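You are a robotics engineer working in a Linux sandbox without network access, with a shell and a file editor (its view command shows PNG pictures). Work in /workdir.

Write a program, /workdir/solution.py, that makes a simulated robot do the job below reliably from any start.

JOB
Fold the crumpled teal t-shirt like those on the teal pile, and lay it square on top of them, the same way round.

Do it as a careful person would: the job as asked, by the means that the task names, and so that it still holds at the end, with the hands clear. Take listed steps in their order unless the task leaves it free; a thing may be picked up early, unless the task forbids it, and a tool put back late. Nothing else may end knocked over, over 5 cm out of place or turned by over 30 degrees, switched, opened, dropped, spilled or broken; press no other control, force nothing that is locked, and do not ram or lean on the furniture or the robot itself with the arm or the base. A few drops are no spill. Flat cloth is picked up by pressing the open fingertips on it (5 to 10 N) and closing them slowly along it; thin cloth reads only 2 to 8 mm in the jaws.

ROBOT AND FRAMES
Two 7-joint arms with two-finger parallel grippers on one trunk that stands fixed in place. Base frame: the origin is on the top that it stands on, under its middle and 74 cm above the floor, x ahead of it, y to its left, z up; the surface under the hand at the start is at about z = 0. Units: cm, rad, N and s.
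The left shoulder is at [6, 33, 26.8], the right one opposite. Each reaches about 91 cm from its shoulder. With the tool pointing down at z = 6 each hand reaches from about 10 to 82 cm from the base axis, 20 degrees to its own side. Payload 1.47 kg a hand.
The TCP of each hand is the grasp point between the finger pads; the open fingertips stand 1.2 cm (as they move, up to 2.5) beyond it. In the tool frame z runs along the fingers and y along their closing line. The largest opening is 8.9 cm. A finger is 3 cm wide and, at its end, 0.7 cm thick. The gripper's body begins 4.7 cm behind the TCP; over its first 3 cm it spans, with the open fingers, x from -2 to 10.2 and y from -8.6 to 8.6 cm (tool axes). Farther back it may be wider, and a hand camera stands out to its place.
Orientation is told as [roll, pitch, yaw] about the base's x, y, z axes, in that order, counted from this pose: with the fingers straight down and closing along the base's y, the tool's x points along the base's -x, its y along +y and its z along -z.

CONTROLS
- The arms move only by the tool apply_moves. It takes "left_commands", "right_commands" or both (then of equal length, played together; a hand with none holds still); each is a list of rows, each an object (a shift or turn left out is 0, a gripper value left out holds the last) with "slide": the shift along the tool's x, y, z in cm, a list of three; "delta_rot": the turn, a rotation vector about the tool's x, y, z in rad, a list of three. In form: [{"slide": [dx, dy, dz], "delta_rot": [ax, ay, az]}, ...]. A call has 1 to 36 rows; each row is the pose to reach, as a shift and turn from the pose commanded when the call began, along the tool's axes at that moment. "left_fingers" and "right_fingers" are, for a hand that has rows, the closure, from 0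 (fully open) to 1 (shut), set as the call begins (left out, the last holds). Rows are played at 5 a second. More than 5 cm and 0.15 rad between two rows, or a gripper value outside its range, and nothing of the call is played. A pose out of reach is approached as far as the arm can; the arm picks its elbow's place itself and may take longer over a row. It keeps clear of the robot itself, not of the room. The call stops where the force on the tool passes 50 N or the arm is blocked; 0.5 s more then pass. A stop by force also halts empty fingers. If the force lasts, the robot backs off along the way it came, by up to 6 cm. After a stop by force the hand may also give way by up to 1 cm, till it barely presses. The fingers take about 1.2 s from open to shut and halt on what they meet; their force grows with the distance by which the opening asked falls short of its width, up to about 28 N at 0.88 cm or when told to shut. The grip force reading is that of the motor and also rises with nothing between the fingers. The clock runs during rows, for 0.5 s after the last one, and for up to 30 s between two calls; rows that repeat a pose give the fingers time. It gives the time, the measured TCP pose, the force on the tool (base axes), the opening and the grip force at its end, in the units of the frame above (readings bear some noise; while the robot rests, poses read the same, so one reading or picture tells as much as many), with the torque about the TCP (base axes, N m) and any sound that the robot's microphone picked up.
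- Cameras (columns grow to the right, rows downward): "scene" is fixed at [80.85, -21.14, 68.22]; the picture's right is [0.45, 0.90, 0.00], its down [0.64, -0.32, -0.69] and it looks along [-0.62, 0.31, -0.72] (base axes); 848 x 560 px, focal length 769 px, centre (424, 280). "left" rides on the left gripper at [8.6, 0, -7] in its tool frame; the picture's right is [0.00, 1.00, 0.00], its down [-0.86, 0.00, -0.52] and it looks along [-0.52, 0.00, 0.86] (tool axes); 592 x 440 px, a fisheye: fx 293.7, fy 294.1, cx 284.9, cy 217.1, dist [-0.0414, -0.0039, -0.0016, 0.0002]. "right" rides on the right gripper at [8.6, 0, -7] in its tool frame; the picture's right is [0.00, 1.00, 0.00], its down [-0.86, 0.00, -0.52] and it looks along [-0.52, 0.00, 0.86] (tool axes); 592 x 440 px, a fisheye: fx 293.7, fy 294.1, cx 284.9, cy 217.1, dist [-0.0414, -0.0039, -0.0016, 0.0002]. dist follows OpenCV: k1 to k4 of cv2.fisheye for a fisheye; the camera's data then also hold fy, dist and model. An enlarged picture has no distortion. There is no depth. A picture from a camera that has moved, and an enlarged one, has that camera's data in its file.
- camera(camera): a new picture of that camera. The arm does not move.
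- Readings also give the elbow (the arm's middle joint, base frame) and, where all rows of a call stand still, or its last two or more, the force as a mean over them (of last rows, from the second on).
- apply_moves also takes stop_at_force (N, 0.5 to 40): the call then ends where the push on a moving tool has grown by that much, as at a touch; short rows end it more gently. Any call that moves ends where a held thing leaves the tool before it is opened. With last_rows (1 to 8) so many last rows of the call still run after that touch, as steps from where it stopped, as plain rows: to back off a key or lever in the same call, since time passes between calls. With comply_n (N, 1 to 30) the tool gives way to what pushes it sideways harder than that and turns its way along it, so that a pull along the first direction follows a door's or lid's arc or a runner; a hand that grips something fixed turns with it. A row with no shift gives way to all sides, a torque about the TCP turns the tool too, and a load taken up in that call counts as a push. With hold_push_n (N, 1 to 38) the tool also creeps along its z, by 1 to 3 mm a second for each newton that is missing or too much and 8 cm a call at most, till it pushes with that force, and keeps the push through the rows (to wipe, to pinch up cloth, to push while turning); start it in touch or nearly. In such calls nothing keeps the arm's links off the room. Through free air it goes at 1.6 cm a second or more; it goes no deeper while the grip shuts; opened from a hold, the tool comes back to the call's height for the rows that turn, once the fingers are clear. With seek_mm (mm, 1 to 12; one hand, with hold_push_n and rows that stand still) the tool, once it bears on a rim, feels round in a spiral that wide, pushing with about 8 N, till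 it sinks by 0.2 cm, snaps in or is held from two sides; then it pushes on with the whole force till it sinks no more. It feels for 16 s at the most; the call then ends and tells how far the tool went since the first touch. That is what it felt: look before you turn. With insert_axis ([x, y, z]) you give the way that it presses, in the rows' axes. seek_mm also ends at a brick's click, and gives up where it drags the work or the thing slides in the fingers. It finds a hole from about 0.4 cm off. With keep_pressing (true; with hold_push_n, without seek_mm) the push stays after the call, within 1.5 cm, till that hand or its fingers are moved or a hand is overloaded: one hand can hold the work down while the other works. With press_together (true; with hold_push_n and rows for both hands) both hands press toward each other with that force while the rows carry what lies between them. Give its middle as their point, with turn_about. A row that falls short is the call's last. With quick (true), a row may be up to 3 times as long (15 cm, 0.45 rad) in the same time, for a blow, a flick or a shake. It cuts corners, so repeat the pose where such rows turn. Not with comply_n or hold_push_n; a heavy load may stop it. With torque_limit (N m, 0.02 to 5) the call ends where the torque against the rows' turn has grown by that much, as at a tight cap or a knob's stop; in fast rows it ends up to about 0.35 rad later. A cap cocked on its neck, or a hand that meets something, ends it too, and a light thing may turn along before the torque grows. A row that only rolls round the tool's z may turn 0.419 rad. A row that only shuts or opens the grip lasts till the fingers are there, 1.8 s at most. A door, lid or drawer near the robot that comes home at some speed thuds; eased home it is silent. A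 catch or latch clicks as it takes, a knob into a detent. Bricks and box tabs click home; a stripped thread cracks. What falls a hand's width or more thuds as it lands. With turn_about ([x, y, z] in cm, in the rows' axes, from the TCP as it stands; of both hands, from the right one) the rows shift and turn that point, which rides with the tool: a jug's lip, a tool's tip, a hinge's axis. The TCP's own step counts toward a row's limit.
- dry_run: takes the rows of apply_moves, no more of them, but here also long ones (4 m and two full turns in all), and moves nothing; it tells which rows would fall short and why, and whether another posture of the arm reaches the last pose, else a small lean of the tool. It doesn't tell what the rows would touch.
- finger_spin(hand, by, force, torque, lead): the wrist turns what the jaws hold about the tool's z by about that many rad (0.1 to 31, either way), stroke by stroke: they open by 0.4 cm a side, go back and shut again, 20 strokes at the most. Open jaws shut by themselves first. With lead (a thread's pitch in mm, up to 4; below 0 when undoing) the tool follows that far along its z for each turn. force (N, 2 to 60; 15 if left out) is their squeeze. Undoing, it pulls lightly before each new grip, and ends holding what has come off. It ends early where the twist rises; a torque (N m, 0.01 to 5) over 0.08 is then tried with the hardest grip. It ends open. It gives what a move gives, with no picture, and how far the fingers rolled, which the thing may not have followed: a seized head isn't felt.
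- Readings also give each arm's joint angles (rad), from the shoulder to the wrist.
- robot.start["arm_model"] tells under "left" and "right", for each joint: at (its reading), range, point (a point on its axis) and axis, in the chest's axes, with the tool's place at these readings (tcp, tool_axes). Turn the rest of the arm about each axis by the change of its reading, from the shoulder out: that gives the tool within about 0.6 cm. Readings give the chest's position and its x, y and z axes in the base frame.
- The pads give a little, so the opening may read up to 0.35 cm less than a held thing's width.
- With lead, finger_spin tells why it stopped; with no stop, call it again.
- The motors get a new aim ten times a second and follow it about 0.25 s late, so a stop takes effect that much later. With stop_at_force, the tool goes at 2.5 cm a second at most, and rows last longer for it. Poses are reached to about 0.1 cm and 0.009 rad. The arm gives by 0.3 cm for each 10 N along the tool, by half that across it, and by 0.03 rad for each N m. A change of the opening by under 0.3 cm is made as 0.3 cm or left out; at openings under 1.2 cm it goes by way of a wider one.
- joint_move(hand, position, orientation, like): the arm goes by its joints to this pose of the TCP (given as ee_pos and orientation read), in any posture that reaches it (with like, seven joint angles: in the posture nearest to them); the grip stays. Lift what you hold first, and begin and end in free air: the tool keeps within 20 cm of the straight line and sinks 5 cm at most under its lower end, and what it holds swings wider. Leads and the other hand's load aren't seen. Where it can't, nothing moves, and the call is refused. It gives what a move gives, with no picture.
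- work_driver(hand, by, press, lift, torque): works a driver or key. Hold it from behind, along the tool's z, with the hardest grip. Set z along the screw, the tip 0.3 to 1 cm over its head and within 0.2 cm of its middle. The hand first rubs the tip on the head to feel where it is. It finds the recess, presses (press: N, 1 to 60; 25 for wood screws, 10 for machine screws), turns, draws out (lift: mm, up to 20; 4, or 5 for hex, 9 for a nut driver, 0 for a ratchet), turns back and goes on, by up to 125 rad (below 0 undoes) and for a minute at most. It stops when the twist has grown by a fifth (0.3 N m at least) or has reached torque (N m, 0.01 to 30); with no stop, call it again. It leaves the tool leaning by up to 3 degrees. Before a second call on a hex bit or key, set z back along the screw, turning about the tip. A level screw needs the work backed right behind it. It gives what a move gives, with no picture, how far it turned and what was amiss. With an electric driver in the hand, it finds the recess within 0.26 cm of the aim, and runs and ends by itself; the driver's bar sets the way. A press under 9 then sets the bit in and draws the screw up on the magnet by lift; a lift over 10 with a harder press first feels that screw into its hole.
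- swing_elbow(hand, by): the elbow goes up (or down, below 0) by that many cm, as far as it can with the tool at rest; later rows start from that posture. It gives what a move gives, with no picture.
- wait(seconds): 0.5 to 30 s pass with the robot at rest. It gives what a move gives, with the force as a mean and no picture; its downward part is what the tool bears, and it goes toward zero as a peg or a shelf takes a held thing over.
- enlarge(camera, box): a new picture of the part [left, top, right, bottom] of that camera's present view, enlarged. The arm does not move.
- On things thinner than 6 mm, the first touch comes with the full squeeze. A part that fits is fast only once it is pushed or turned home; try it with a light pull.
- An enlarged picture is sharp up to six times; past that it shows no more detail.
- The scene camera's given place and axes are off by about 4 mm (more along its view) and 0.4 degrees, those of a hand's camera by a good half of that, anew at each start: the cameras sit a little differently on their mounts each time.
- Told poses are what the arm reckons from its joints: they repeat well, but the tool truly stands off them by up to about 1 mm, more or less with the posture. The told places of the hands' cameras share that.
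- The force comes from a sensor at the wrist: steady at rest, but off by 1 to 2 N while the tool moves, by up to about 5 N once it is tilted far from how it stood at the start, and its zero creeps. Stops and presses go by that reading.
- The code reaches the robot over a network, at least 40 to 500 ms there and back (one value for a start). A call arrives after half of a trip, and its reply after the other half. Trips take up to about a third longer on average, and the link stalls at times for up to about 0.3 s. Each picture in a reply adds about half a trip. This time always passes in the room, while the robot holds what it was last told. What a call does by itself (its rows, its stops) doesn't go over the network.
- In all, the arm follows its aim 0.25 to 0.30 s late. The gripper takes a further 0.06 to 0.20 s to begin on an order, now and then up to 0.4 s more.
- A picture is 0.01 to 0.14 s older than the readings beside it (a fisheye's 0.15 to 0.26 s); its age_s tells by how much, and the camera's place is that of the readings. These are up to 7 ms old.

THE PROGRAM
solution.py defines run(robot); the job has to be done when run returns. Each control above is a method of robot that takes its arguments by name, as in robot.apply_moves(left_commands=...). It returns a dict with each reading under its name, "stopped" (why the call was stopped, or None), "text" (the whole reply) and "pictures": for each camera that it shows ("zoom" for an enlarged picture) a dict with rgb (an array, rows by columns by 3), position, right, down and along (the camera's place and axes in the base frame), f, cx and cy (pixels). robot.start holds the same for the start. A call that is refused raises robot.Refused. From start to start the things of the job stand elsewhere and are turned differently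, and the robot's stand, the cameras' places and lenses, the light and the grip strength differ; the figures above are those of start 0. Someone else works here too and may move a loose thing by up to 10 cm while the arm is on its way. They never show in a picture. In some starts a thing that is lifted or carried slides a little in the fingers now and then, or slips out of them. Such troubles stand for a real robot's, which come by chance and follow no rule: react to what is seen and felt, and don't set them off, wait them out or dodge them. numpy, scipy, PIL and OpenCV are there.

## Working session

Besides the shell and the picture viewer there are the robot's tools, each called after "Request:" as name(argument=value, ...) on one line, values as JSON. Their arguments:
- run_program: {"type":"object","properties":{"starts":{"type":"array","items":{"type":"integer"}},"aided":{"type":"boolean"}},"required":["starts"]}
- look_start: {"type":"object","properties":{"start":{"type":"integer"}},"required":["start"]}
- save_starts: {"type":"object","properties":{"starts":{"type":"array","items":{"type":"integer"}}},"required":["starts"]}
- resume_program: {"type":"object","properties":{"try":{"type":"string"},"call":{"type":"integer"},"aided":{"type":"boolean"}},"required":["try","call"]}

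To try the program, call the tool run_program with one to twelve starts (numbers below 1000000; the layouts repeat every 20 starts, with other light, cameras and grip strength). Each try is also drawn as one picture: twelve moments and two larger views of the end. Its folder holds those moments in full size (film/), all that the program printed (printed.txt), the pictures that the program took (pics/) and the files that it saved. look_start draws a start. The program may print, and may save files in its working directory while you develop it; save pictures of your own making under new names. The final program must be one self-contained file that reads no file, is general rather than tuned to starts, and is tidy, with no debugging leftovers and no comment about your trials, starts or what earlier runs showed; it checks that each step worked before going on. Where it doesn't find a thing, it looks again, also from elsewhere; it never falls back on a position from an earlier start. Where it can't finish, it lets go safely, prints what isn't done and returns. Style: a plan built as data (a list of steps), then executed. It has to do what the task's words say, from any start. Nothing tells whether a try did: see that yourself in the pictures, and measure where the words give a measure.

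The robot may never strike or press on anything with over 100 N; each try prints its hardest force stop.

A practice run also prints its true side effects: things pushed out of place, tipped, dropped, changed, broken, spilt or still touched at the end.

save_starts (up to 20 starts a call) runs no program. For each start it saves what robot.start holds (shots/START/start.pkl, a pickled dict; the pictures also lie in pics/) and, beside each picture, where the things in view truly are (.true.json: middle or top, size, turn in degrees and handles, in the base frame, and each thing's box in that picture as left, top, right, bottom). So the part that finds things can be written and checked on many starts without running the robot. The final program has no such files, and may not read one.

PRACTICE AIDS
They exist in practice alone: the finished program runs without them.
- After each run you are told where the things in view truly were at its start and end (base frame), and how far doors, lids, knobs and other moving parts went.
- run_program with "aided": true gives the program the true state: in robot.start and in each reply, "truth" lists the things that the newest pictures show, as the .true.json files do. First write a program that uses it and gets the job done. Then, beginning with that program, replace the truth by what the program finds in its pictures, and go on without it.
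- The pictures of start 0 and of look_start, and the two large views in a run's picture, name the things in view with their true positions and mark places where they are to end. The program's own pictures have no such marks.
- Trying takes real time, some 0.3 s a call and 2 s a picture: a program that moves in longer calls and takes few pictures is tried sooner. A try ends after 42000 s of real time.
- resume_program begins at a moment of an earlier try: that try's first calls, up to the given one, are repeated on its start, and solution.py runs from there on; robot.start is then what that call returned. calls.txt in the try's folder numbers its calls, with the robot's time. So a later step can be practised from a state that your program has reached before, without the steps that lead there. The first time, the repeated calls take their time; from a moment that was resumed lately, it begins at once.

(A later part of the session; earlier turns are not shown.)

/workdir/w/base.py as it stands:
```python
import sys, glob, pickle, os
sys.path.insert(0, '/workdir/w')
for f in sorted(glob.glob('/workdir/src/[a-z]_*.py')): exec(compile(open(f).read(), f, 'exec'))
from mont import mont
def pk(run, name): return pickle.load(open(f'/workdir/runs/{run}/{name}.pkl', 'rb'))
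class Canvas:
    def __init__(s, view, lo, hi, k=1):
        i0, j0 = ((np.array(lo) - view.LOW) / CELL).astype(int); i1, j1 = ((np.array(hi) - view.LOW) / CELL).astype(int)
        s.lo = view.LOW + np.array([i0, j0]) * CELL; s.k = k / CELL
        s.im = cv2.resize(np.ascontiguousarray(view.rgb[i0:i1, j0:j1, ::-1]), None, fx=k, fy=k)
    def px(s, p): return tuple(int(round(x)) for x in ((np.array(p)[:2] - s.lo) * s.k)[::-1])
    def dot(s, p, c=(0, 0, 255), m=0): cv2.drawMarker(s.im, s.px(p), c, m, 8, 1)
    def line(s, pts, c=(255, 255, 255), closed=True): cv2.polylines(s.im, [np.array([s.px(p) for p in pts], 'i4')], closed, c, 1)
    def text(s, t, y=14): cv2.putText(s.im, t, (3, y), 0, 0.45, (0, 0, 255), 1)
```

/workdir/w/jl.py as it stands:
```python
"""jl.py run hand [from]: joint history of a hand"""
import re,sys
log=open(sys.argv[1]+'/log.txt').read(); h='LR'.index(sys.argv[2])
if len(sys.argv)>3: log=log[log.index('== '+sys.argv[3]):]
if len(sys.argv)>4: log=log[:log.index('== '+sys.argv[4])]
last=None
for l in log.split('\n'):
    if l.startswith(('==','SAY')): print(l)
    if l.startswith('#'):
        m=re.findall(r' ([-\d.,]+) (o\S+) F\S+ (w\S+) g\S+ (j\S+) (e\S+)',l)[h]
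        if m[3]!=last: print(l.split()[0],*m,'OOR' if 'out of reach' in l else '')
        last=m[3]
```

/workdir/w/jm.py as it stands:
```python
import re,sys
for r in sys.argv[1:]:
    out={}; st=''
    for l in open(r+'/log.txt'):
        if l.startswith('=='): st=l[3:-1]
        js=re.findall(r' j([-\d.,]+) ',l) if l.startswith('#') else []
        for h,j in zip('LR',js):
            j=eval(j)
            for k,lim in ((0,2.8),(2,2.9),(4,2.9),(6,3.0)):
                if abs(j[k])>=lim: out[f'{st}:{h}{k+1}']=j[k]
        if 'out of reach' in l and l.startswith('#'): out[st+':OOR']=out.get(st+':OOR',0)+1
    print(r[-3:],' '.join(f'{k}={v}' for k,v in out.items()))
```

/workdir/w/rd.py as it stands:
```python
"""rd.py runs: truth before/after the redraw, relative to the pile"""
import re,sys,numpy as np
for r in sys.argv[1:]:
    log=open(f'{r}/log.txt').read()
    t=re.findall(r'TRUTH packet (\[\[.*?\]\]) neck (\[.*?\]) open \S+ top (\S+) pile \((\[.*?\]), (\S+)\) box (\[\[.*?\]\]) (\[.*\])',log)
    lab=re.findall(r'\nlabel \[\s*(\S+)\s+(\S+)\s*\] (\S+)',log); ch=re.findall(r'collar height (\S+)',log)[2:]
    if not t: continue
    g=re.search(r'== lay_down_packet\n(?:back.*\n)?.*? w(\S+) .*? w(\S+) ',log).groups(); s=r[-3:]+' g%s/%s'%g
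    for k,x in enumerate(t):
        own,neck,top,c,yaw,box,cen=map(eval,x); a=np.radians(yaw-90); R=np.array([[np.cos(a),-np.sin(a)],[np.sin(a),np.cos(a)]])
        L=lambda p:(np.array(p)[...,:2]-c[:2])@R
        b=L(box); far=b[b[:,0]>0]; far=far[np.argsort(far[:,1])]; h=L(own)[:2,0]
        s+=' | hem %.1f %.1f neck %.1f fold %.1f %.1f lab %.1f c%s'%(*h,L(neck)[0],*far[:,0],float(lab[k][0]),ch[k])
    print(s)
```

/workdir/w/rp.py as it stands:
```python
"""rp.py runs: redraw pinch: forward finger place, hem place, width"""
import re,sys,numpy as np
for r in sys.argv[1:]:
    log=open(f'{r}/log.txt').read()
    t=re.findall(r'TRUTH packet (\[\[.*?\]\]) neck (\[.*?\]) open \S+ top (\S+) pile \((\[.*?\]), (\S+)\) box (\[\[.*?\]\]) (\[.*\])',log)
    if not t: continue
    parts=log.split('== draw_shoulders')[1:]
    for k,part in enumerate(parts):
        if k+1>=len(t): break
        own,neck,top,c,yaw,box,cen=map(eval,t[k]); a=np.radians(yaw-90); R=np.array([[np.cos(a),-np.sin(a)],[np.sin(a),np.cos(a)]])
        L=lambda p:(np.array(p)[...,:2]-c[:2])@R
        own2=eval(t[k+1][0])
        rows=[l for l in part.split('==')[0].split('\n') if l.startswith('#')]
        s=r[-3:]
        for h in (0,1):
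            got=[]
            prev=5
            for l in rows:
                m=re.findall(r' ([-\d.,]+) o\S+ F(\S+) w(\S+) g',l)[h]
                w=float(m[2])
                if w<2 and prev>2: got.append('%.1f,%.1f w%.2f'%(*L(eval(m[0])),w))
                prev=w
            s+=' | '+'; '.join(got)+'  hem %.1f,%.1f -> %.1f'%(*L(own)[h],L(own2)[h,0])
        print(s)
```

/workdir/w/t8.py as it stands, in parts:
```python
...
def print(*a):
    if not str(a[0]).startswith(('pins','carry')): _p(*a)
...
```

Request:
run_program(starts=[290,291,292,293,294,295,296,298,299,301,304,307], aided=true)

```text
start 290: the program ran to its end; ended at 317 s after 160 calls; force stops 0; side effects: none; picture: runs/088_start290/film.png
truly, at the start (base frame, cm): teal t-shirt middle [45.5, -2.1, 2.0], its own corners (two of the hem, then the upper outer ends) [[58.3, 0.7, 0.2], [53.9, 3.4, 0.2], [53.7, 0.1, 0.5], [48.7, 4.2, 6.8]], the middle of its top edge [43.7, -26.8, 0.8], 26% lying open; folded teal t-shirt middle [47.0, 45.0, 2.9], turned 91.0 degrees; folded teal t-shirt middle [46.4, 45.7, 0.9], turned 89.0 degrees
truly, at the end (base frame, cm): teal t-shirt middle [49.6, 44.6, 5.1], its own corners (two of the hem, then the upper outer ends) [[35.4, 35.8, 4.5], [37.7, 53.0, 4.7], [42.5, 42.7, 4.4], [40.5, 45.5, 5.6]], the middle of its top edge [31.6, 43.7, 4.1], 28% lying open; folded teal t-shirt middle [44.5, 45.0, 2.9], turned 89.0 degrees; folded teal t-shirt middle [44.0, 45.9, 0.9], turned 87.0 degrees
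hang it smooth: the hem is curled

start 291: the program ran to its end; ended at 237 s after 141 calls; force stops 0; side effects: none; picture: runs/088_start291/film.png
truly, at the start (base frame, cm): teal t-shirt middle [44.0, 2.6, 2.0], its own corners (two of the hem, then the upper outer ends) [[57.2, 3.2, 0.2], [53.3, 6.6, 0.2], [52.5, 3.5, 0.5], [48.2, 8.3, 6.8]], the middle of its top edge [38.1, -21.4, 0.8], 26% lying open; folded teal t-shirt middle [42.0, 44.9, 2.9], turned 91.0 degrees
truly, at the end (base frame, cm): teal t-shirt middle [45.3, 45.2, 5.3], its own corners (two of the hem, then the upper outer ends) [[32.7, 38.9, 4.4], [33.2, 54.7, 4.7], [42.3, 44.3, 4.9], [38.6, 47.5, 5.5]], the middle of its top edge [26.0, 44.5, 4.1], 29% lying open; folded teal t-shirt middle [42.0, 44.9, 2.9], turned 91.0 degrees; folded teal t-shirt middle [41.4, 45.7, 0.9], turned 89.0 degrees

start 292: the program ran to its end; ended at 280 s after 159 calls; force stops 0; side effects: none; picture: runs/088_start292/film.png
truly, at the start (base frame, cm): teal t-shirt middle [43.6, -1.8, 2.0], its own corners (two of the hem, then the upper outer ends) [[56.6, 0.2, 0.2], [52.4, 3.2, 0.2], [51.9, -0.1, 0.5], [47.2, 4.3, 6.8]], the middle of its top edge [40.2, -26.3, 0.8], 26% lying open; folded teal t-shirt middle [37.0, 44.9, 2.9], turned 91.0 degrees; folded teal t-shirt middle [36.4, 45.7, 0.9], turned 89.0 degrees
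truly, at the end (base frame, cm): teal t-shirt middle [38.3, 45.0, 5.5], its own corners (two of the hem, then the upper outer ends) [[24.0, 30.7, 5.4], [28.4, 51.7, 4.6], [35.8, 42.9, 5.3], [31.4, 49.7, 6.1]], the middle of its top edge [22.2, 51.1, 4.1], 28% lying open; folded teal t-shirt middle [37.0, 44.9, 2.9], turned 91.0 degrees; folded teal t-shirt middle [36.4, 45.7, 0.9], turned 89.0 degrees
draw it square: the shirt does not lie square on the pile
draw it square: the shirt does not lie square on the pile

start 293: the program ran to its end; ended at 334 s after 181 calls; force stops 0; side effects: none; picture: runs/088_start293/film.png
truly, at the start (base frame, cm): teal t-shirt middle [47.3, 2.7, 2.0], its own corners (two of the hem, then the upper outer ends) [[60.5, 3.3, 0.2], [56.6, 6.7, 0.1], [55.8, 3.6, 0.5], [51.5, 8.4, 6.8]], the middle of its top edge [41.4, -21.3, 0.8], 26% lying open; folded teal t-shirt middle [47.0, 45.0, 2.9], turned 91.0 degrees; folded teal t-shirt middle [46.4, 45.7, 0.9], turned 89.0 degrees
truly, at the end (base frame, cm): teal t-shirt middle [49.0, 44.5, 5.2], its own corners (two of the hem, then the upper outer ends) [[35.6, 36.0, 4.6], [38.9, 55.3, 4.9], [45.6, 41.8, 5.2], [41.5, 47.9, 5.0]], the middle of its top edge [30.9, 44.6, 4.1], 30% lying open; folded teal t-shirt middle [47.0, 45.0, 2.9], turned 91.0 degrees; folded teal t-shirt middle [46.4, 45.7, 0.9], turned 89.0 degrees
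hang it smooth: the hem is curled
hang it smooth: the hem is curled
hang it smooth: the hem is curled

start 294: the program ran to its end; ended at 245 s after 150 calls; force stops 0; side effects: none; picture: runs/088_start294/film.png
truly, at the start (base frame, cm): teal t-shirt middle [45.1, -3.2, 2.0], its own corners (two of the hem, then the upper outer ends) [[56.9, 2.8, 0.2], [52.0, 4.3, 0.2], [52.5, 1.0, 0.5], [46.7, 3.7, 6.8]], the middle of its top edge [49.5, -27.5, 0.8], 26% lying open; folded teal t-shirt middle [47.0, 45.0, 2.9], turned 91.0 degrees; folded teal t-shirt middle [46.4, 45.7, 0.9], turned 89.0 degrees
truly, at the end (base frame, cm): teal t-shirt middle [50.4, 46.2, 5.1], its own corners (two of the hem, then the upper outer ends) [[39.8, 38.2, 4.3], [38.4, 57.3, 4.1], [44.1, 43.1, 4.6], [43.0, 49.9, 4.8]], the middle of its top edge [31.0, 45.7, 4.1], 31% lying open; folded teal t-shirt middle [47.0, 45.0, 2.9], turned 91.0 degrees; folded teal t-shirt middle [46.4, 45.7, 0.9], turned 89.0 degrees

start 295: the program ran to its end; ended at 274 s after 147 calls; force stops 0; side effects: none; picture: runs/088_start295/film.png
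truly, at the start (base frame, cm): teal t-shirt middle [48.3, 0.2, 2.0], its own corners (two of the hem, then the upper outer ends) [[61.4, 2.3, 0.2], [57.1, 5.3, 0.2], [56.7, 2.0, 0.5], [51.9, 6.3, 6.8]], the middle of its top edge [45.2, -24.4, 0.8], 26% lying open; folded teal t-shirt middle [47.0, 45.0, 2.9], turned 91.0 degrees; folded teal t-shirt middle [46.4, 45.7, 0.9], turned 89.0 degrees
truly, at the end (base frame, cm): teal t-shirt middle [48.3, 43.9, 5.1], its own corners (two of the hem, then the upper outer ends) [[36.1, 38.6, 4.7], [36.3, 53.1, 4.5], [41.8, 48.2, 4.4], [38.8, 47.1, 6.1]], the middle of its top edge [30.4, 45.0, 4.1], 30% lying open; folded teal t-shirt middle [47.0, 44.9, 2.9], turned 91.0 degrees; folded teal t-shirt middle [46.4, 45.7, 0.9], turned 89.0 degrees

start 296: the program ran to its end; ended at 250 s after 141 calls; force stops 0; side effects: none; picture: runs/088_start296/film.png
truly, at the start (base frame, cm): teal t-shirt middle [44.3, 3.7, 2.0], its own corners (two of the hem, then the upper outer ends) [[56.9, 7.7, 0.2], [52.3, 10.0, 0.2], [52.3, 6.7, 0.5], [46.9, 10.3, 6.8]], the middle of its top edge [44.8, -21.0, 0.8], 26% lying open; folded teal t-shirt middle [42.0, 49.9, 2.9], turned 91.0 degrees; folded teal t-shirt middle [41.4, 50.7, 0.9], turned 89.0 degrees
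truly, at the end (base frame, cm): teal t-shirt middle [45.9, 50.2, 5.2], its own corners (two of the hem, then the upper outer ends) [[33.1, 42.0, 4.1], [34.3, 57.8, 5.5], [42.4, 51.1, 4.4], [41.7, 49.4, 5.6]], the middle of its top edge [26.5, 49.9, 4.1], 30% lying open; folded teal t-shirt middle [42.0, 49.9, 2.9], turned 91.0 degrees; folded teal t-shirt middle [41.4, 50.7, 0.9], turned 89.0 degrees

start 298: the program ran to its end; ended at 248 s after 142 calls; force stops 0; side effects: none; picture: runs/088_start298/film.png
truly, at the start (base frame, cm): teal t-shirt middle [48.4, 8.6, 2.0], its own corners (two of the hem, then the upper outer ends) [[61.6, 9.6, 0.2], [57.6, 12.9, 0.2], [56.8, 9.6, 0.5], [52.5, 14.3, 6.8]], the middle of its top edge [43.1, -15.6, 0.8], 26% lying open; folded teal t-shirt middle [47.0, 50.0, 2.9], turned 91.0 degrees; folded teal t-shirt middle [46.4, 50.7, 0.9], turned 89.0 degrees
truly, at the end (base frame, cm): teal t-shirt middle [50.4, 49.9, 5.4], its own corners (two of the hem, then the upper outer ends) [[37.9, 41.5, 4.5], [38.8, 60.5, 4.1], [48.2, 53.6, 4.9], [44.7, 51.5, 5.8]], the middle of its top edge [30.6, 48.8, 4.1], 32% lying open; folded teal t-shirt middle [47.0, 50.0, 2.9], turned 91.0 degrees; folded teal t-shirt middle [46.4, 50.7, 0.9], turned 89.0 degrees

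start 299: the program ran to its end; ended at 249 s after 145 calls; force stops 0; side effects: none; picture: runs/088_start299/film.png
truly, at the start (base frame, cm): teal t-shirt middle [41.6, 6.7, 2.0], its own corners (two of the hem, then the upper outer ends) [[54.1, 11.0, 0.2], [49.4, 13.2, 0.2], [49.5, 9.9, 0.5], [44.1, 13.3, 6.8]], the middle of its top edge [42.7, -18.1, 0.8], 26% lying open; folded teal t-shirt middle [42.0, 49.9, 2.9], turned 91.0 degrees; folded teal t-shirt middle [41.4, 50.7, 0.9], turned 89.0 degrees
truly, at the end (base frame, cm): teal t-shirt middle [43.7, 49.9, 5.1], its own corners (two of the hem, then the upper outer ends) [[32.2, 42.8, 4.9], [31.3, 59.8, 5.2], [40.8, 50.5, 4.6], [36.6, 52.9, 5.9]], the middle of its top edge [25.2, 50.1, 4.1], 31% lying open; folded teal t-shirt middle [42.0, 49.9, 2.9], turned 91.0 degrees; folded teal t-shirt middle [41.4, 50.7, 0.9], turned 89.0 degrees

start 301: the program ran to its end; ended at 405 s after 242 calls; force stops 0; side effects: none; picture: runs/088_start301/film.png
truly, at the start (base frame, cm): teal t-shirt middle [46.5, -11.9, 2.0], its own corners (two of the hem, then the upper outer ends) [[59.4, -9.2, 0.2], [55.0, -6.4, 0.2], [54.7, -9.7, 0.5], [49.8, -5.6, 6.8]], the middle of its top edge [44.5, -36.6, 0.8], 26% lying open; folded teal t-shirt middle [42.0, 34.9, 2.9], turned 91.0 degrees; folded teal t-shirt middle [41.4, 35.7, 0.9], turned 89.0 degrees
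truly, at the end (base frame, cm): teal t-shirt middle [44.3, -10.0, 1.5], its own corners (two of the hem, then the upper outer ends) [[53.8, -32.9, 0.2], [30.0, -21.8, 0.2], [45.4, -1.6, 3.6], [38.9, 0.8, 0.7]], the middle of its top edge [45.7, 14.0, 0.2], 38% lying open
hang it smooth: the hem is curled
hang it smooth: the hem is curled
hang it smooth: the hem is curled
fold the hem up: a pose is out of reach
fold the hem up: a pose is out of reach
Gave up: a pose is out of reach. Not done: fold the hem up; lay the shirt on the pile; draw it square.

start 304: the program ran to its end; ended at 234 s after 141 calls; force stops 0; side effects: none; picture: runs/088_start304/film.png
truly, at the start (base frame, cm): teal t-shirt middle [47.1, 2.4, 2.0], its own corners (two of the hem, then the upper outer ends) [[60.2, 3.5, 0.2], [56.3, 6.8, 0.2], [55.5, 3.5, 0.5], [51.2, 8.2, 6.8]], the middle of its top edge [41.9, -21.8, 0.8], 26% lying open; folded teal t-shirt middle [47.0, 49.9, 2.9], turned 91.0 degrees; folded teal t-shirt middle [46.4, 50.7, 0.9], turned 89.0 degrees
truly, at the end (base frame, cm): teal t-shirt middle [49.7, 49.6, 5.7], its own corners (two of the hem, then the upper outer ends) [[40.5, 40.4, 5.4], [40.3, 62.7, 4.2], [43.3, 48.6, 4.2], [39.0, 51.5, 4.3]], the middle of its top edge [30.9, 48.1, 4.1], 28% lying open; folded teal t-shirt middle [47.0, 49.9, 2.9], turned 91.0 degrees; folded teal t-shirt middle [46.4, 50.7, 0.9], turned 89.0 degrees

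start 307: the program ran to its end; ended at 255 s after 142 calls; force stops 0; side effects: none; picture: runs/088_start307/film.png
truly, at the start (base frame, cm): teal t-shirt middle [49.2, -9.0, 2.0], its own corners (two of the hem, then the upper outer ends) [[62.4, -8.9, 0.2], [58.7, -5.4, 0.2], [57.7, -8.5, 0.5], [53.7, -3.5, 6.8]], the middle of its top edge [42.3, -32.8, 0.8], 26% lying open; folded teal t-shirt middle [47.0, 35.0, 2.9], turned 91.0 degrees; folded teal t-shirt middle [46.4, 35.7, 0.9], turned 89.0 degrees
truly, at the end (base frame, cm): teal t-shirt middle [49.9, 34.5, 5.3], its own corners (two of the hem, then the upper outer ends) [[35.1, 27.8, 5.1], [38.0, 42.6, 4.9], [46.5, 34.5, 4.5], [43.3, 38.3, 6.4]], the middle of its top edge [31.8, 33.5, 4.1], 29% lying open; folded teal t-shirt middle [47.0, 35.0, 2.9], turned 91.0 degrees; folded teal t-shirt middle [46.4, 35.7, 0.9], turned 89.0 degrees
```

```bash
cd /workdir && python3 w/rd.py runs/088* && python3 w/rp.py runs/088* && python3 w/jm.py runs/088* && K=-2 python3 w/fin.py runs/088* >/dev/null && cp w/o.jpg w/o1.jpg && python3 w/fin.py runs/088*
```

```text
290 g0.87/0.81 | hem -8.8 -7.0 neck -9.9 fold 21.5 21.7 lab 2.1 c6.4 | hem -8.9 -6.9 neck -12.9 fold 20.6 20.9 lab -0.6 c5.8
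291 g0.8/0.8 | hem -9.6 -8.8 neck -11.8 fold 20.1 20.9 lab 3.5 c6.4 | hem -9.4 -8.6 neck -16.0 fold 19.3 18.3 lab -0.7 c5.6
292 g0.79/1.03 | hem -10.5 -8.1 neck -8.1 fold 14.9 22.1 lab 2.8 c6.6 | hem -13.1 -8.3 neck -14.0 fold 13.4 18.6 lab -1.7 c7.4 | hem -13.2 -8.5 neck -14.7 fold 13.4 18.2 lab -1.7 c6.2
293 g0.99/0.92 | hem -11.8 -7.9 neck -12.4 fold 18.3 19.8 lab 2.8 c6.6 | hem -11.6 -7.9 neck -16.1 fold 16.8 18.3 lab -0.9 c5.8
294 g0.77/0.6 | hem -7.2 -8.3 neck -12.5 fold 20.6 19.9 lab 2.2 c5.8 | hem -7.3 -8.4 neck -16.0 fold 19.0 18.5 lab -1.4 c4.8
295 g1.12/0.8 | hem -11.2 -10.7 neck -11.5 fold 17.8 20.0 lab 2.2 c6.4 | hem -11.0 -10.6 neck -16.6 fold 16.6 17.6 lab -1.4 c5.4
296 g0.79/0.63 | hem -9.1 -7.7 neck -11.5 fold 20.7 20.7 lab 3.4 c6.8 | hem -9.0 -7.6 neck -15.5 fold 19.5 19.6 lab -0.9 c5.6
298 g0.65/0.73 | hem -9.4 -8.5 neck -12.1 fold 20.0 21.5 lab 4.0 c5.8 | hem -9.2 -8.0 neck -16.4 fold 18.5 18.3 lab -0.7 c5.4
299 g0.81/0.76 | hem -10.0 -10.4 neck -10.7 fold 19.7 20.3 lab 3.5 c5.8 | hem -9.9 -10.5 neck -16.8 fold 17.3 17.7 lab -2.1 c4.8
304 g0.7/0.81 | hem -6.8 -6.5 neck -13.0 fold 17.8 18.8 lab 2.2 c5.8 | hem -6.7 -6.5 neck -16.1 fold 17.3 16.1 lab -0.8 c5.2
307 g0.68/0.72 | hem -12.1 -8.8 neck -12.1 fold 19.2 20.3 lab 2.7 c6.2 | hem -12.0 -8.9 neck -15.2 fold 17.8 19.2 lab -0.7 c5.6
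290 | -8.1,11.3 w0.25  hem -8.8,-9.1 -> -8.9 | -8.3,-11.8 w0.36  hem -7.0,7.8 -> -6.9
291 | -9.4,12.1 w0.32  hem -9.6,-5.7 -> -9.4 | -9.1,-11.0 w0.36  hem -8.8,10.1 -> -8.6
292 | -9.1,12.2 w0.31  hem -10.5,-10.0 -> -13.1 | -11.6,-10.7 w0.29  hem -8.1,7.7 -> -8.3
292 | -15.4,12.2 w0.31  hem -13.1,-11.3 -> -13.2 | -12.4,-10.7 w0.43  hem -8.3,7.7 -> -8.5
293 | -9.5,12.1 w0.39  hem -11.8,-8.5 -> -11.6 | -10.3,-11.2 w0.23  hem -7.9,10.5 -> -7.9
294 | -10.4,12.2 w0.31  hem -7.2,-6.7 -> -7.3 | -10.2,-11.0 w0.41  hem -8.3,12.0 -> -8.4
295 | -10.3,11.5 w0.36  hem -11.2,-6.2 -> -11.0 | -11.1,-11.6 w0.00; -10.3,-11.6 w0.21  hem -10.7,8.1 -> -10.6
296 | -9.8,11.4 w0.26  hem -9.1,-7.5 -> -9.0 | -9.7,-11.8 w0.23  hem -7.7,8.3 -> -7.6
298 | -9.9,11.7 w0.21  hem -9.4,-8.1 -> -9.2 | -10.2,-11.9 w0.21  hem -8.5,10.6 -> -8.0
299 | -10.0,12.0 w0.25  hem -10.0,-6.7 -> -9.9 | -10.3,-11.4 w0.00; -9.6,-11.5 w0.25  hem -10.4,10.1 -> -10.5
304 | -10.3,11.9 w0.22  hem -6.8,-9.2 -> -6.7 | -12.3,-11.6 w0.18  hem -6.5,13.0 -> -6.5
307 | -9.7,11.5 w0.32  hem -12.1,-7.5 -> -12.0 | -10.4,-11.4 w0.29  hem -8.8,7.8 -> -8.9
290 
291 
292 
293 check_laid:R1=2.8
294 lay_again:L1=2.9 check_laid:L1=3.1 check_strip:OOR=2 lay_down_packet:R7=3.0
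295 
296 lay_down_packet:R7=3.1 draw_shoulders:OOR=1
298 lay_down_packet:R7=3.0
299 lay_down_packet:R7=3.1 lay_down_packet:L7=-3.0 tip_collar_back:L7=-3.0 draw_shoulders:OOR=3
301 check_laid:R1=2.9 check_laid:R3=-3.0 fold_up_hem:OOR=51
304 lay_down_packet:R7=3.0
307 
088_start290 u -16.5..21.1 (37.6) v -15.8..13.6 (29.4) fill 0.89 h [4.8 6.  7. ] top 8.3 neck [-12.9  -1.5]
088_start291 u -17.0..20.2 (37.2) v -14.6..15.4 (30.0) fill 0.88 h [5.2 6.2 7.4] top 8.1 neck [-16.   -0.1]
088_start292 u -16.9..19.5 (36.4) v -15.8..14.8 (30.5) fill 0.82 h [5.6 7.  8.4] top 9.8 neck [-14.7   6.5]
088_start293 u -17.6..18.6 (36.2) v -15.0..14.1 (29.1) fill 0.92 h [5.4 6.4 7.2] top 7.8 neck [-16.1  -0.1]
088_start294 u -17.1..20.2 (37.4) v -13.0..16.4 (29.4) fill 0.90 h [4.2 5.6 6.4] top 7.9 neck [-16.   1.]
088_start295 u -18.4..18.2 (36.6) v -16.0..13.4 (29.4) fill 0.90 h [4.6 5.4 6.2] top 7.9 neck [-16.6   0.4]
088_start296 u -17.4..19.9 (37.2) v -14.2..14.5 (28.8) fill 0.92 h [5.4 6.6 7.8] top 8.0 neck [-15.5   0.3]
088_start298 u -18.2..19.2 (37.5) v -15.0..15.0 (30.0) fill 0.91 h [5.  6.4 7.6] top 8.0 neck [-16.4  -0.9]
088_start299 u -18.2..18.6 (36.9) v -14.8..14.9 (29.6) fill 0.91 h [4.6 5.6 6.2] top 7.4 neck [-16.8   0.5]
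runs/088_start301 no end
088_start304 u -17.9..18.2 (36.1) v -14.2..14.6 (28.9) fill 0.89 h [4.4 6.6 7.6] top 8.7 neck [-16.1  -1.5]
088_start307 u -17.1..19.4 (36.5) v -15.1..13.5 (28.6) fill 0.92 h [5.4 6.2 7.2] top 8.1 neck [-15.2  -1.2]
```

View /workdir/w/o.jpg

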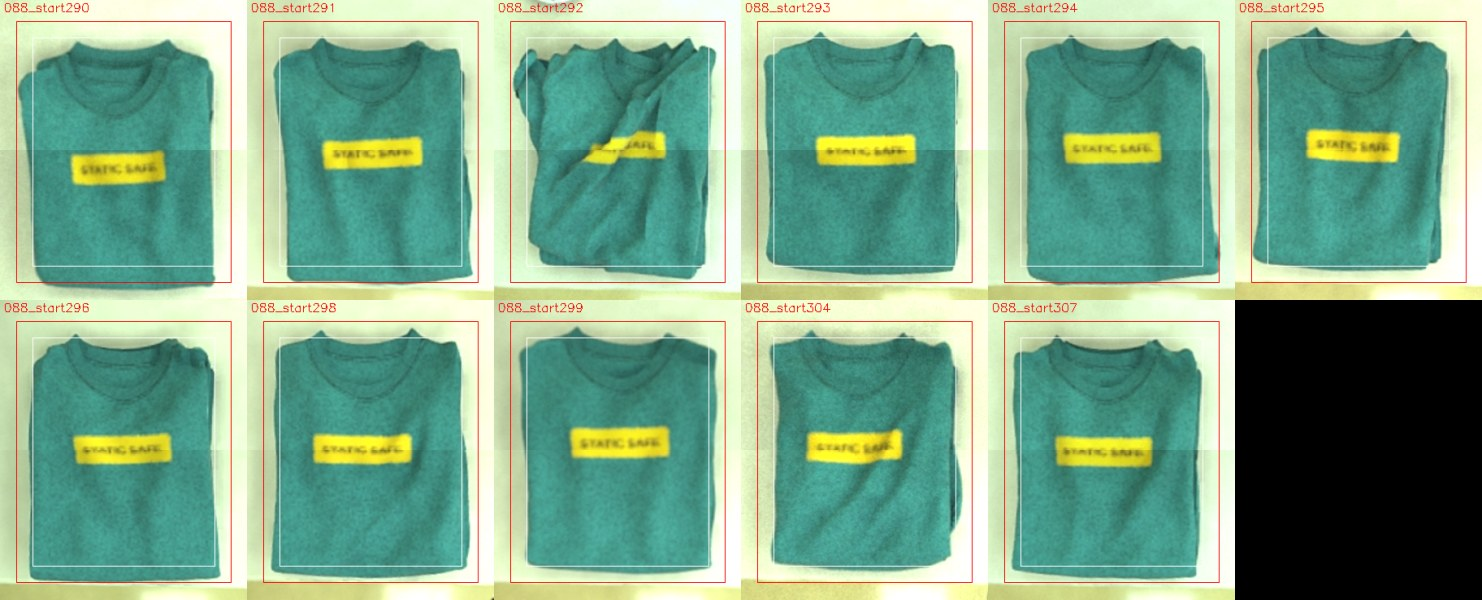

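```bash
cd /workdir && cat > w/sh.py <<'EOF'
"""sh.py run from [to] [n]: short log"""
import re,sys
log=open(sys.argv[1]+'/log.txt').read(); log=log[log.index('== '+sys.argv[2]):]
if len(sys.argv)>3 and sys.argv[3]!='-': log=log[:log.index('== '+sys.argv[3],5)]
for l in log.split('\n')[:int(sys.argv[4]) if len(sys.argv)>4 else 999]:
    if l.startswith('#'):
        m=re.findall(r' ([-\d.,]+) (o\S+) (F\S+) (w\S+) g\S+ (j\S+) (e\S+)',l); o=re.findall(r'(\w+)[^.]*out of reach.*?\((row.*?rad)',l)
        print(l.split()[0],l.split()[2][0],' | '.join(' '.join((x[0],x[2],x[3])) for x in m),re.findall(r'\(row \d+: (.*?rad)',l)[:1] or '')
    elif 'TRUTH' in l: print('  T',re.sub(r' box.*','',l[9:]))
    else: print(l[:170])
EOF
python3 w/sh.py runs/088_start290 lift_packet draw_shoulders; python3 w/sh.py runs/088_start292 lift_packet draw_shoulders;  python3 w/sh.py runs/088_start301 fold_up_hem - 24; python3 w/jl.py runs/088_start301 L fold_up_hem | head -14
```

```text
== lift_packet
pins {'left': array([33.13, 14.55]), 'right': array([56.53, 14.37])} seams {'left': array([33.19, 22.2 ]), 'right': array([56.59, 22.4 ])} jaw 8.825296108093765
#126 a 32.9,15.2,4.2 F0.9,-0.6,1.1 w2.24 | 56.4,14.9,4.1 F0.2,-0.5,3.6 w2.21 
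#127 a 33.1,16.4,4.0 F0.5,0.5,1.6 w4.4 | 56.5,16.2,4.0 F-0.2,0.8,2.2 w4.4 
#128 a 33.2,17.5,3.7 F0.4,0.2,2.2 w6.64 | 56.5,17.4,3.7 F-0.3,0.5,2.2 w6.61 
#129 a 33.2,18.8,3.0 F1.3,-0.3,2.3 w8.88 | 56.6,18.6,3.1 F-0.3,0.7,2.0 w8.85 
#130 a 33.2,19.1,1.8 F0.8,0.1,4.3 w8.88 | 56.3,18.9,2.0 F-1.1,1.1,4.4 w8.88 
#131 a 33.3,15.0,3.2 F0.1,-2.7,11.4 w1.68 | 56.2,14.8,3.4 F-0.4,-1.5,7.1 w1.15 
#132 a 33.4,15.0,3.2 F0.0,-1.6,12.4 w0.95 | 56.1,14.9,3.4 F-0.2,-0.8,6.6 w0.92 
#133 a 47.0,53.5,39.3 F-0.2,-1.3,-0.6 w0.87 | 46.3,29.1,38.7 F0.5,1.5,-1.5 w0.81 
== lay_down_packet
#134 a 55.5,56.5,37.9 F-0.2,-1.0,-1.2 w0.87 | 54.5,31.9,35.1 F0.6,1.5,-1.6 w0.81 
#135 a 65.0,56.5,28.8 F0.1,-1.0,-0.9 w0.87 | 64.0,31.9,26.0 F0.8,1.6,-1.6 w0.81 
  T peek [[61.8, 34.2, 27.3], [64.1, 52.8, 27.7], [63.9, 40.2, 17.9], [65.3, 49.0, 19.3]] neck [67.6, 43.1, 27.1] open 0.09 top 29.6 pile ([47.0, 45.0, 2.9], 91.0)
#137 a 39.7,56.5,8.9 F1.1,-0.1,0.1 w0.87 | 39.7,33.0,8.9 F1.5,0.9,1.4 w0.81 
== tip_collar_back
#138 a 39.7,56.5,8.9 F0.2,0.3,-0.4 w5.04 | 39.6,33.0,8.8 F-0.1,0.2,-0.5 w4.96 
#139 a 32.5,55.3,15.2 F-0.1,-0.1,-0.3 w5.04 | 32.4,33.9,15.2 F-0.1,0.4,-0.3 w4.96 
== see_packet
#140 a 32.5,55.3,15.2 F-0.1,-0.2,-0.2 w5.04 | 38.5,5.4,29.9 F-0.1,0.3,-0.2 w4.96 
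#141 a 32.5,55.3,26.1 F-0.1,-0.3,-0.1 w5.04 | 38.5,5.4,29.9 F0.0,0.4,-0.2 w4.96 
#142 j 32.8,55.5,32.0 F0.0,-0.2,0.1 w5.04 | 38.5,5.4,29.9 F0.0,0.3,-0.2 w4.96 
#143 a 42.5,54.5,38.0 F-0.3,-0.4,0.4 w8.88 | 38.5,5.3,29.9 F0.2,0.1,-0.2 w4.96 
#145 j 42.5,54.5,32.0 F0.0,-0.2,0.2 w8.88 | 38.5,5.4,29.9 F0.0,0.3,-0.2 w4.96 
#146 a 52.6,54.5,38.0 F-0.3,-0.3,0.1 w8.88 | 38.5,5.4,29.9 F0.0,0.3,-0.3 w4.96 
collar height 6.4 top 6.4
label [ 2.08 -0.18] -1.2
  T packet [[35.5, 36.1, 4.4], [37.6, 52.9, 4.6], [47.0, 39.8, 4.4], [46.1, 48.7, 4.9]] neck [34.6, 43.9, 4.1] open 0.26 top 7.6 pile ([44.5, 45.0, 2.9], 89.0)
  T  [[35.5, 36.1, 4.4], [37.6, 52.9, 4.6], [47.0, 39.8, 4.4], [46.1, 48.7, 4.9]] neck [34.6, 43.9, 4.1] open 0.26 top 7.6 pile ([44.5, 45.0, 2.9], 89.0)

== lift_packet
pins {'left': array([32.94, 15.46]), 'right': array([56.32, 14.65])} seams {'left': array([33.2 , 23.01]), 'right': array([56.61, 22.79])} jaw 8.9
#110 a 32.9,16.1,4.2 F0.0,-0.2,0.3 w2.23 | 56.2,15.4,4.2 F-0.1,-0.1,0.3 w2.16 
#111 a 33.0,17.2,4.1 F-0.1,0.2,0.4 w4.39 | 56.5,16.5,4.2 F0.0,-0.6,0.7 w4.44 
#112 a 33.0,18.4,3.7 F0.0,0.0,0.6 w6.72 | 56.4,17.6,3.7 F0.0,-0.5,1.3 w6.6 
#113 a 33.1,19.7,3.0 F-0.3,0.0,1.7 w8.88 | 56.5,18.9,3.0 F0.3,-0.8,1.1 w8.88 
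#114 a 33.1,20.1,1.7 F-0.9,0.5,6.2 w8.93 | 56.3,19.3,2.1 F-0.6,0.0,3.0 w8.93 
#115 a 33.1,15.9,3.1 F-0.5,-1.3,9.1 w0.84 | 56.0,15.2,3.5 F0.0,-0.1,6.6 w1.2 
#116 a 33.1,15.9,3.1 F-0.4,-1.2,9.2 w0.84 | 56.0,15.2,3.5 F-0.1,-0.5,7.1 w1.2 
#117 a 37.4,54.0,39.3 F0.2,-1.0,-0.3 w0.79 | 36.9,29.9,38.7 F0.4,0.3,-0.5 w1.03 
== lay_down_packet
#118 a 46.2,57.0,37.9 F0.0,-1.0,-0.2 w0.79 | 45.5,32.6,36.4 F0.0,0.1,-0.6 w1.03 
#119 a 55.6,57.0,28.8 F0.4,-1.0,-0.4 w0.79 | 54.9,32.6,27.5 F0.2,0.1,-0.7 w1.03 
  T peek [[56.8, 32.6, 26.2], [55.8, 52.5, 27.9], [53.6, 42.9, 17.8], [56.5, 49.8, 21.0]] neck [58.1, 47.9, 26.8] open 0.09 top 29.6 pile ([37.0, 44.9, 2.9], 91.0)
#121 a 30.3,57.0,8.9 F1.0,-0.5,0.5 w0.79 | 30.4,33.6,9.0 F1.9,0.0,1.9 w1.03 
== tip_collar_back
#122 a 30.3,57.0,9.0 F0.4,-0.4,0.3 w4.99 | 30.2,33.6,8.9 F0.1,-0.3,0.3 w4.97 
#123 a 22.9,55.9,15.2 F0.1,-0.3,0.0 w4.99 | 23.0,34.7,15.1 F0.1,0.1,0.5 w4.97 
== see_packet
#124 a 22.9,55.9,15.2 F0.1,-0.1,0.1 w4.99 | 38.6,5.7,30.0 F0.0,-0.2,0.7 w4.97 
#125 a 22.9,55.9,26.0 F0.0,-0.3,0.1 w4.99 | 38.6,5.7,30.0 F0.3,-0.1,0.5 w4.97 
#126 j 26.8,61.2,32.0 F0.0,-0.3,0.4 w4.99 | 38.6,5.7,30.0 F0.1,-0.1,0.7 w4.97 
#127 a 33.0,54.9,38.0 F0.0,-0.3,0.4 w8.88 | 38.6,5.7,30.0 F-0.1,-0.1,0.3 w4.97 
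#129 a 42.9,55.1,37.9 F0.3,-0.4,0.3 w8.88 | 38.6,5.8,30.0 F0.2,0.0,0.4 w4.97 
collar height 6.6 top 7.2
label [2.84 1.63] -10.2
  T packet [[26.7, 34.7, 7.8], [28.8, 52.5, 4.5], [38.2, 43.0, 5.4], [36.0, 50.6, 5.5]] neck [28.8, 48.2, 7.2] open 0.26 top 8.9 pile ([37.0, 44.9, 2.9], 91.0)
  T  [[26.7, 34.7, 7.8], [28.8, 52.5, 4.5], [38.2, 43.0, 5.4], [36.0, 50.6, 5.5]] neck [28.8, 48.2, 7.2] open 0.26 top 8.9 pile ([37.0, 44.9, 2.9], 91.0)

== fold_up_hem
#156 a 37.2,44.4,38.1 F0.6,0.3,0.0 w8.88 | 43.1,-46.0,38.1 F0.4,-0.1,0.3 w8.88 
#158 a 47.4,44.3,38.0 F0.3,0.3,0.0 w8.88 | 43.1,-46.1,38.1 F0.1,-0.4,0.4 w8.88 
collar height 2.8 top 3.6
#160 j 47.4,44.3,32.0 F0.6,0.1,-0.1 w8.88 | 43.1,-46.1,38.1 F0.1,-0.1,0.2 w8.88 
#161 j 47.4,44.4,32.0 F0.4,0.2,0.0 w8.88 | 43.1,-46.1,32.0 F0.1,0.0,0.2 w8.88 
#162 a 34.9,3.3,24.4 F0.3,0.4,0.0 w4.4 | 61.8,-29.5,24.4 F-0.1,-0.2,0.0 w4.35 
#163 a 37.3,-25.6,10.0 F-1.3,0.4,-0.1 w3.6 | 61.8,-29.8,9.8 F0.0,-0.4,0.5 w3.55 ['the arm would meet the other arm; short by 2.2 cm and 0.105 rad']
#164 a 37.3,-25.5,10.1 F-1.4,0.5,0.2 w3.6 | 61.9,-29.8,9.8 F0.0,-0.2,0.1 w3.55 ['the arm would meet the other arm; short by 2.1 cm and 0.105 rad']
#165 a 37.4,-25.5,10.1 F-1.3,0.8,0.4 w3.6 | 61.8,-29.7,9.2 F0.1,-0.1,0.1 w3.55 ['the arm would meet the other arm; short by 2.3 cm and 0.122 rad']
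#166 a 37.3,-25.5,10.1 F-1.4,0.6,0.3 w3.6 | 61.8,-29.7,8.9 F-0.2,-0.2,0.3 w3.55 ['the arm would meet the other arm; short by 2.3 cm and 0.122 rad']
#167 a 37.3,-25.5,10.1 F-1.1,0.5,0.0 w3.6 | 61.8,-29.7,8.8 F0.0,-0.5,0.4 w3.55 ['the arm would meet the other arm; short by 2.3 cm and 0.122 rad']
#168 a 37.3,-25.5,10.1 F-1.2,0.6,0.2 w3.6 | 61.8,-29.7,8.8 F0.1,-0.4,0.4 w3.55 ['the arm would meet the other arm; short by 2.3 cm and 0.122 rad']
#169 a 37.3,-25.5,10.1 F-1.4,0.4,-0.1 w3.6 | 61.9,-29.8,8.4 F0.1,-0.4,0.3 w3.55 ['the arm would meet the other arm; short by 2.4 cm and 0.122 rad']
#170 a 37.3,-25.5,10.1 F-1.3,0.4,0.1 w3.6 | 61.9,-29.8,8.2 F0.1,-0.5,0.1 w3.55 ['the arm would meet the other arm; short by 2.4 cm and 0.122 rad']
#171 a 37.3,-25.5,10.1 F-1.1,0.6,0.0 w3.6 | 61.9,-29.8,8.2 F0.0,-0.1,0.2 w3.55 ['the arm would meet the other arm; short by 2.4 cm and 0.122 rad']
#172 a 37.3,-25.5,10.1 F-1.4,0.4,-0.2 w3.6 | 61.9,-29.8,8.1 F0.1,-0.3,0.3 w3.55 ['the arm would meet the other arm; short by 2.4 cm and 0.122 rad']
#173 a 37.3,-25.5,10.1 F-1.4,0.6,0.2 w3.6 | 61.9,-29.8,8.1 F0.4,-0.4,0.4 w3.55 ['the arm would meet the other arm; short by 2.4 cm and 0.122 rad']
#174 a 37.3,-25.5,10.1 F-1.3,0.5,0.1 w3.6 | 61.8,-29.7,8.1 F0.2,-0.2,0.6 w3.55 ['the arm would meet the other arm; short by 2.4 cm and 0.122 rad']
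SAY fold the hem up: a pose is out of reach
#175 a 37.4,-25.5,10.1 F-1.0,0.5,0.1 w4.99 | 61.8,-29.7,8.1 F0.5,-0.4,0.4 w4.96 
#176 a 37.3,-25.5,10.1 F-1.1,0.4,0.0 w4.99 | 61.9,-30.1,12.5 F-0.2,-0.4,0.2 w4.96 ['the arm would meet the other arm; short by 4.2 cm and 0.0 rad']
#177 a 37.4,-25.5,15.5 F-1.2,0.4,0.2 w4.99 | 62.0,-30.1,12.5 F0.3,-0.2,0.4 w4.96 ['the arm would meet the other arm; short by 2.5 cm and 0.0 rad']
#178 a 37.4,-25.5,15.5 F-1.0,0.3,0.3 w4.99 | 62.0,-30.1,12.5 F0.3,-0.2,0.2 w4.96 ['the arm would meet the other arm; short by 2.5 cm and 0.0 rad']
== fold_up_hem
#156 37.2,44.4,38.1 o0.00,0.35,1.57 w8.88 j0.1,-0.4,-0.5,2.0,0.1,1.7,-1.9 e-1,36,56 
#158 47.4,44.3,38.0 o-0.00,0.34,1.57 w8.88 j0.1,-0.1,-0.5,1.7,0.3,1.7,-2.0 e9,35,56 
#160 47.4,44.3,32.0 o0.00,0.00,1.57 w8.88 j-0.2,-0.2,-0.0,2.0,-0.0,1.4,-1.8 e6,33,57 
#162 34.9,3.3,24.4 o-0.01,-0.00,1.72 w4.4 j0.1,-0.2,0.6,2.2,0.2,1.1,-0.7 e3,30,56 
#163 37.3,-25.6,10.0 o-0.39,1.06,2.77 w3.6 j0.9,0.9,0.7,1.5,-1.7,1.5,2.1 e19,10,41 OOR
SAY fold the hem up: a pose is out of reach
#177 37.4,-25.5,15.5 o-0.39,1.06,2.77 w4.99 j0.9,0.8,0.7,1.5,-1.7,1.5,2.0 e19,12,43 OOR
#180 46.3,8.7,38.2 o-0.00,0.35,1.57 w8.88 j0.5,-0.1,-0.1,1.8,0.3,1.3,-1.2 e7,33,57 
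== fold_up_hem
#183 37.2,44.4,38.0 o0.01,0.35,1.57 w8.88 j0.2,-0.5,-0.6,2.0,0.1,1.7,-1.9 e-2,38,55 
#185 47.4,44.4,38.0 o0.00,0.35,1.57 w8.88 j0.3,-0.1,-0.7,1.7,0.3,1.7,-2.0 e9,36,56 
#187 47.4,44.4,32.0 o-0.00,-0.00,1.57 w8.88 j-0.2,-0.2,-0.0,2.0,-0.0,1.3,-1.8 e6,33,57 
#189 35.1,3.5,24.5 o-0.00,0.00,1.71 w4.4 j0.1,-0.2,0.6,2.2,0.2,1.1,-0.8 e3,30,56 
```

```bash
cd /workdir && cat w/lk.py; ls runs/088_start292/look* runs/088_start301/look* runs/088_start290/look*; ls runs/088_start292/pics | tail -22; ls runs/088_start292/film
```

```text
"""lk.py K[,K] runs...: top view of the K-th saved look"""
exec(open('/workdir/w/base.py').read())
from vis import grid
ims=[]; lo,hi=(8,-58),(70,32)
for r in sys.argv[2:]:
    fs=sorted(glob.glob(f'{r}/look*.pkl'))
    for k in sys.argv[1].split(','):
        try: ps=pickle.load(open(fs[int(k)],'rb'))
        except IndexError: continue
        for p in ps:
            tl=colours(p['rgb'])[0]
            if tl.sum()>500: p['rgb']=np.clip(p['rgb']*(np.array([65,145,130])/np.median(p['rgb'][tl],0)),0,255).astype('u1')
        c=Canvas(TopView(ps,0.6),lo,hi); c.im=grid(c.im,(lo[0],hi[0]),(lo[1],hi[1]),5); c.text(os.path.basename(r)+' '+k,30); ims.append(c.im)
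mont(ims,'/workdir/w/o.jpg',(6 if len(ims)>12 else 4) if len(ims)>2 else 2,(215 if len(ims)>12 else 280) if len(ims)>2 else 400)
runs/088_start290/look015.pkl
runs/088_start290/look046.pkl
runs/088_start290/look062.pkl
runs/088_start290/look077.pkl
runs/088_start290/look089.pkl
runs/088_start290/look099.pkl
runs/088_start290/look112.pkl
runs/088_start292/look015.pkl
runs/088_start292/look045.pkl
runs/088_start292/look062.pkl
runs/088_start292/look074.pkl
runs/088_start292/look084.pkl
runs/088_start292/look096.pkl
runs/088_start301/look015.pkl
runs/088_start301/look046.pkl
runs/088_start301/look064.pkl
runs/088_start301/look090.pkl
runs/088_start301/look121.pkl
runs/088_start301/look132.pkl
runs/088_start301/look142.pkl
runs/088_start301/look155.pkl
runs/088_start301/look182.pkl
runs/088_start301/look213.pkl
120_left.json
120_left.png
122_left.json
122_left.png
128_left.json
128_left.png
129_right.json
129_right.png
146_left.json
146_left.png
155_left.json
155_left.png
157_left.json
157_left.png
171_left.json
171_left.png
173_left.json
173_left.png
188_left.json
188_left.png
190_left.json
190_left.png
00_0s.png
01_20s.png
02_38s.png
03_63s.png
04_82s.png
05_102s.png
06_114s.png
07_139s.png
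08_165s.png
09_199s.png
10_240s.png
11_280s.png
```

```bash
cd /workdir && python3 w/lk.py 1,2,3,4,5,6,7 runs/088_start292 runs/088_start301
```

```text
(no output)
```

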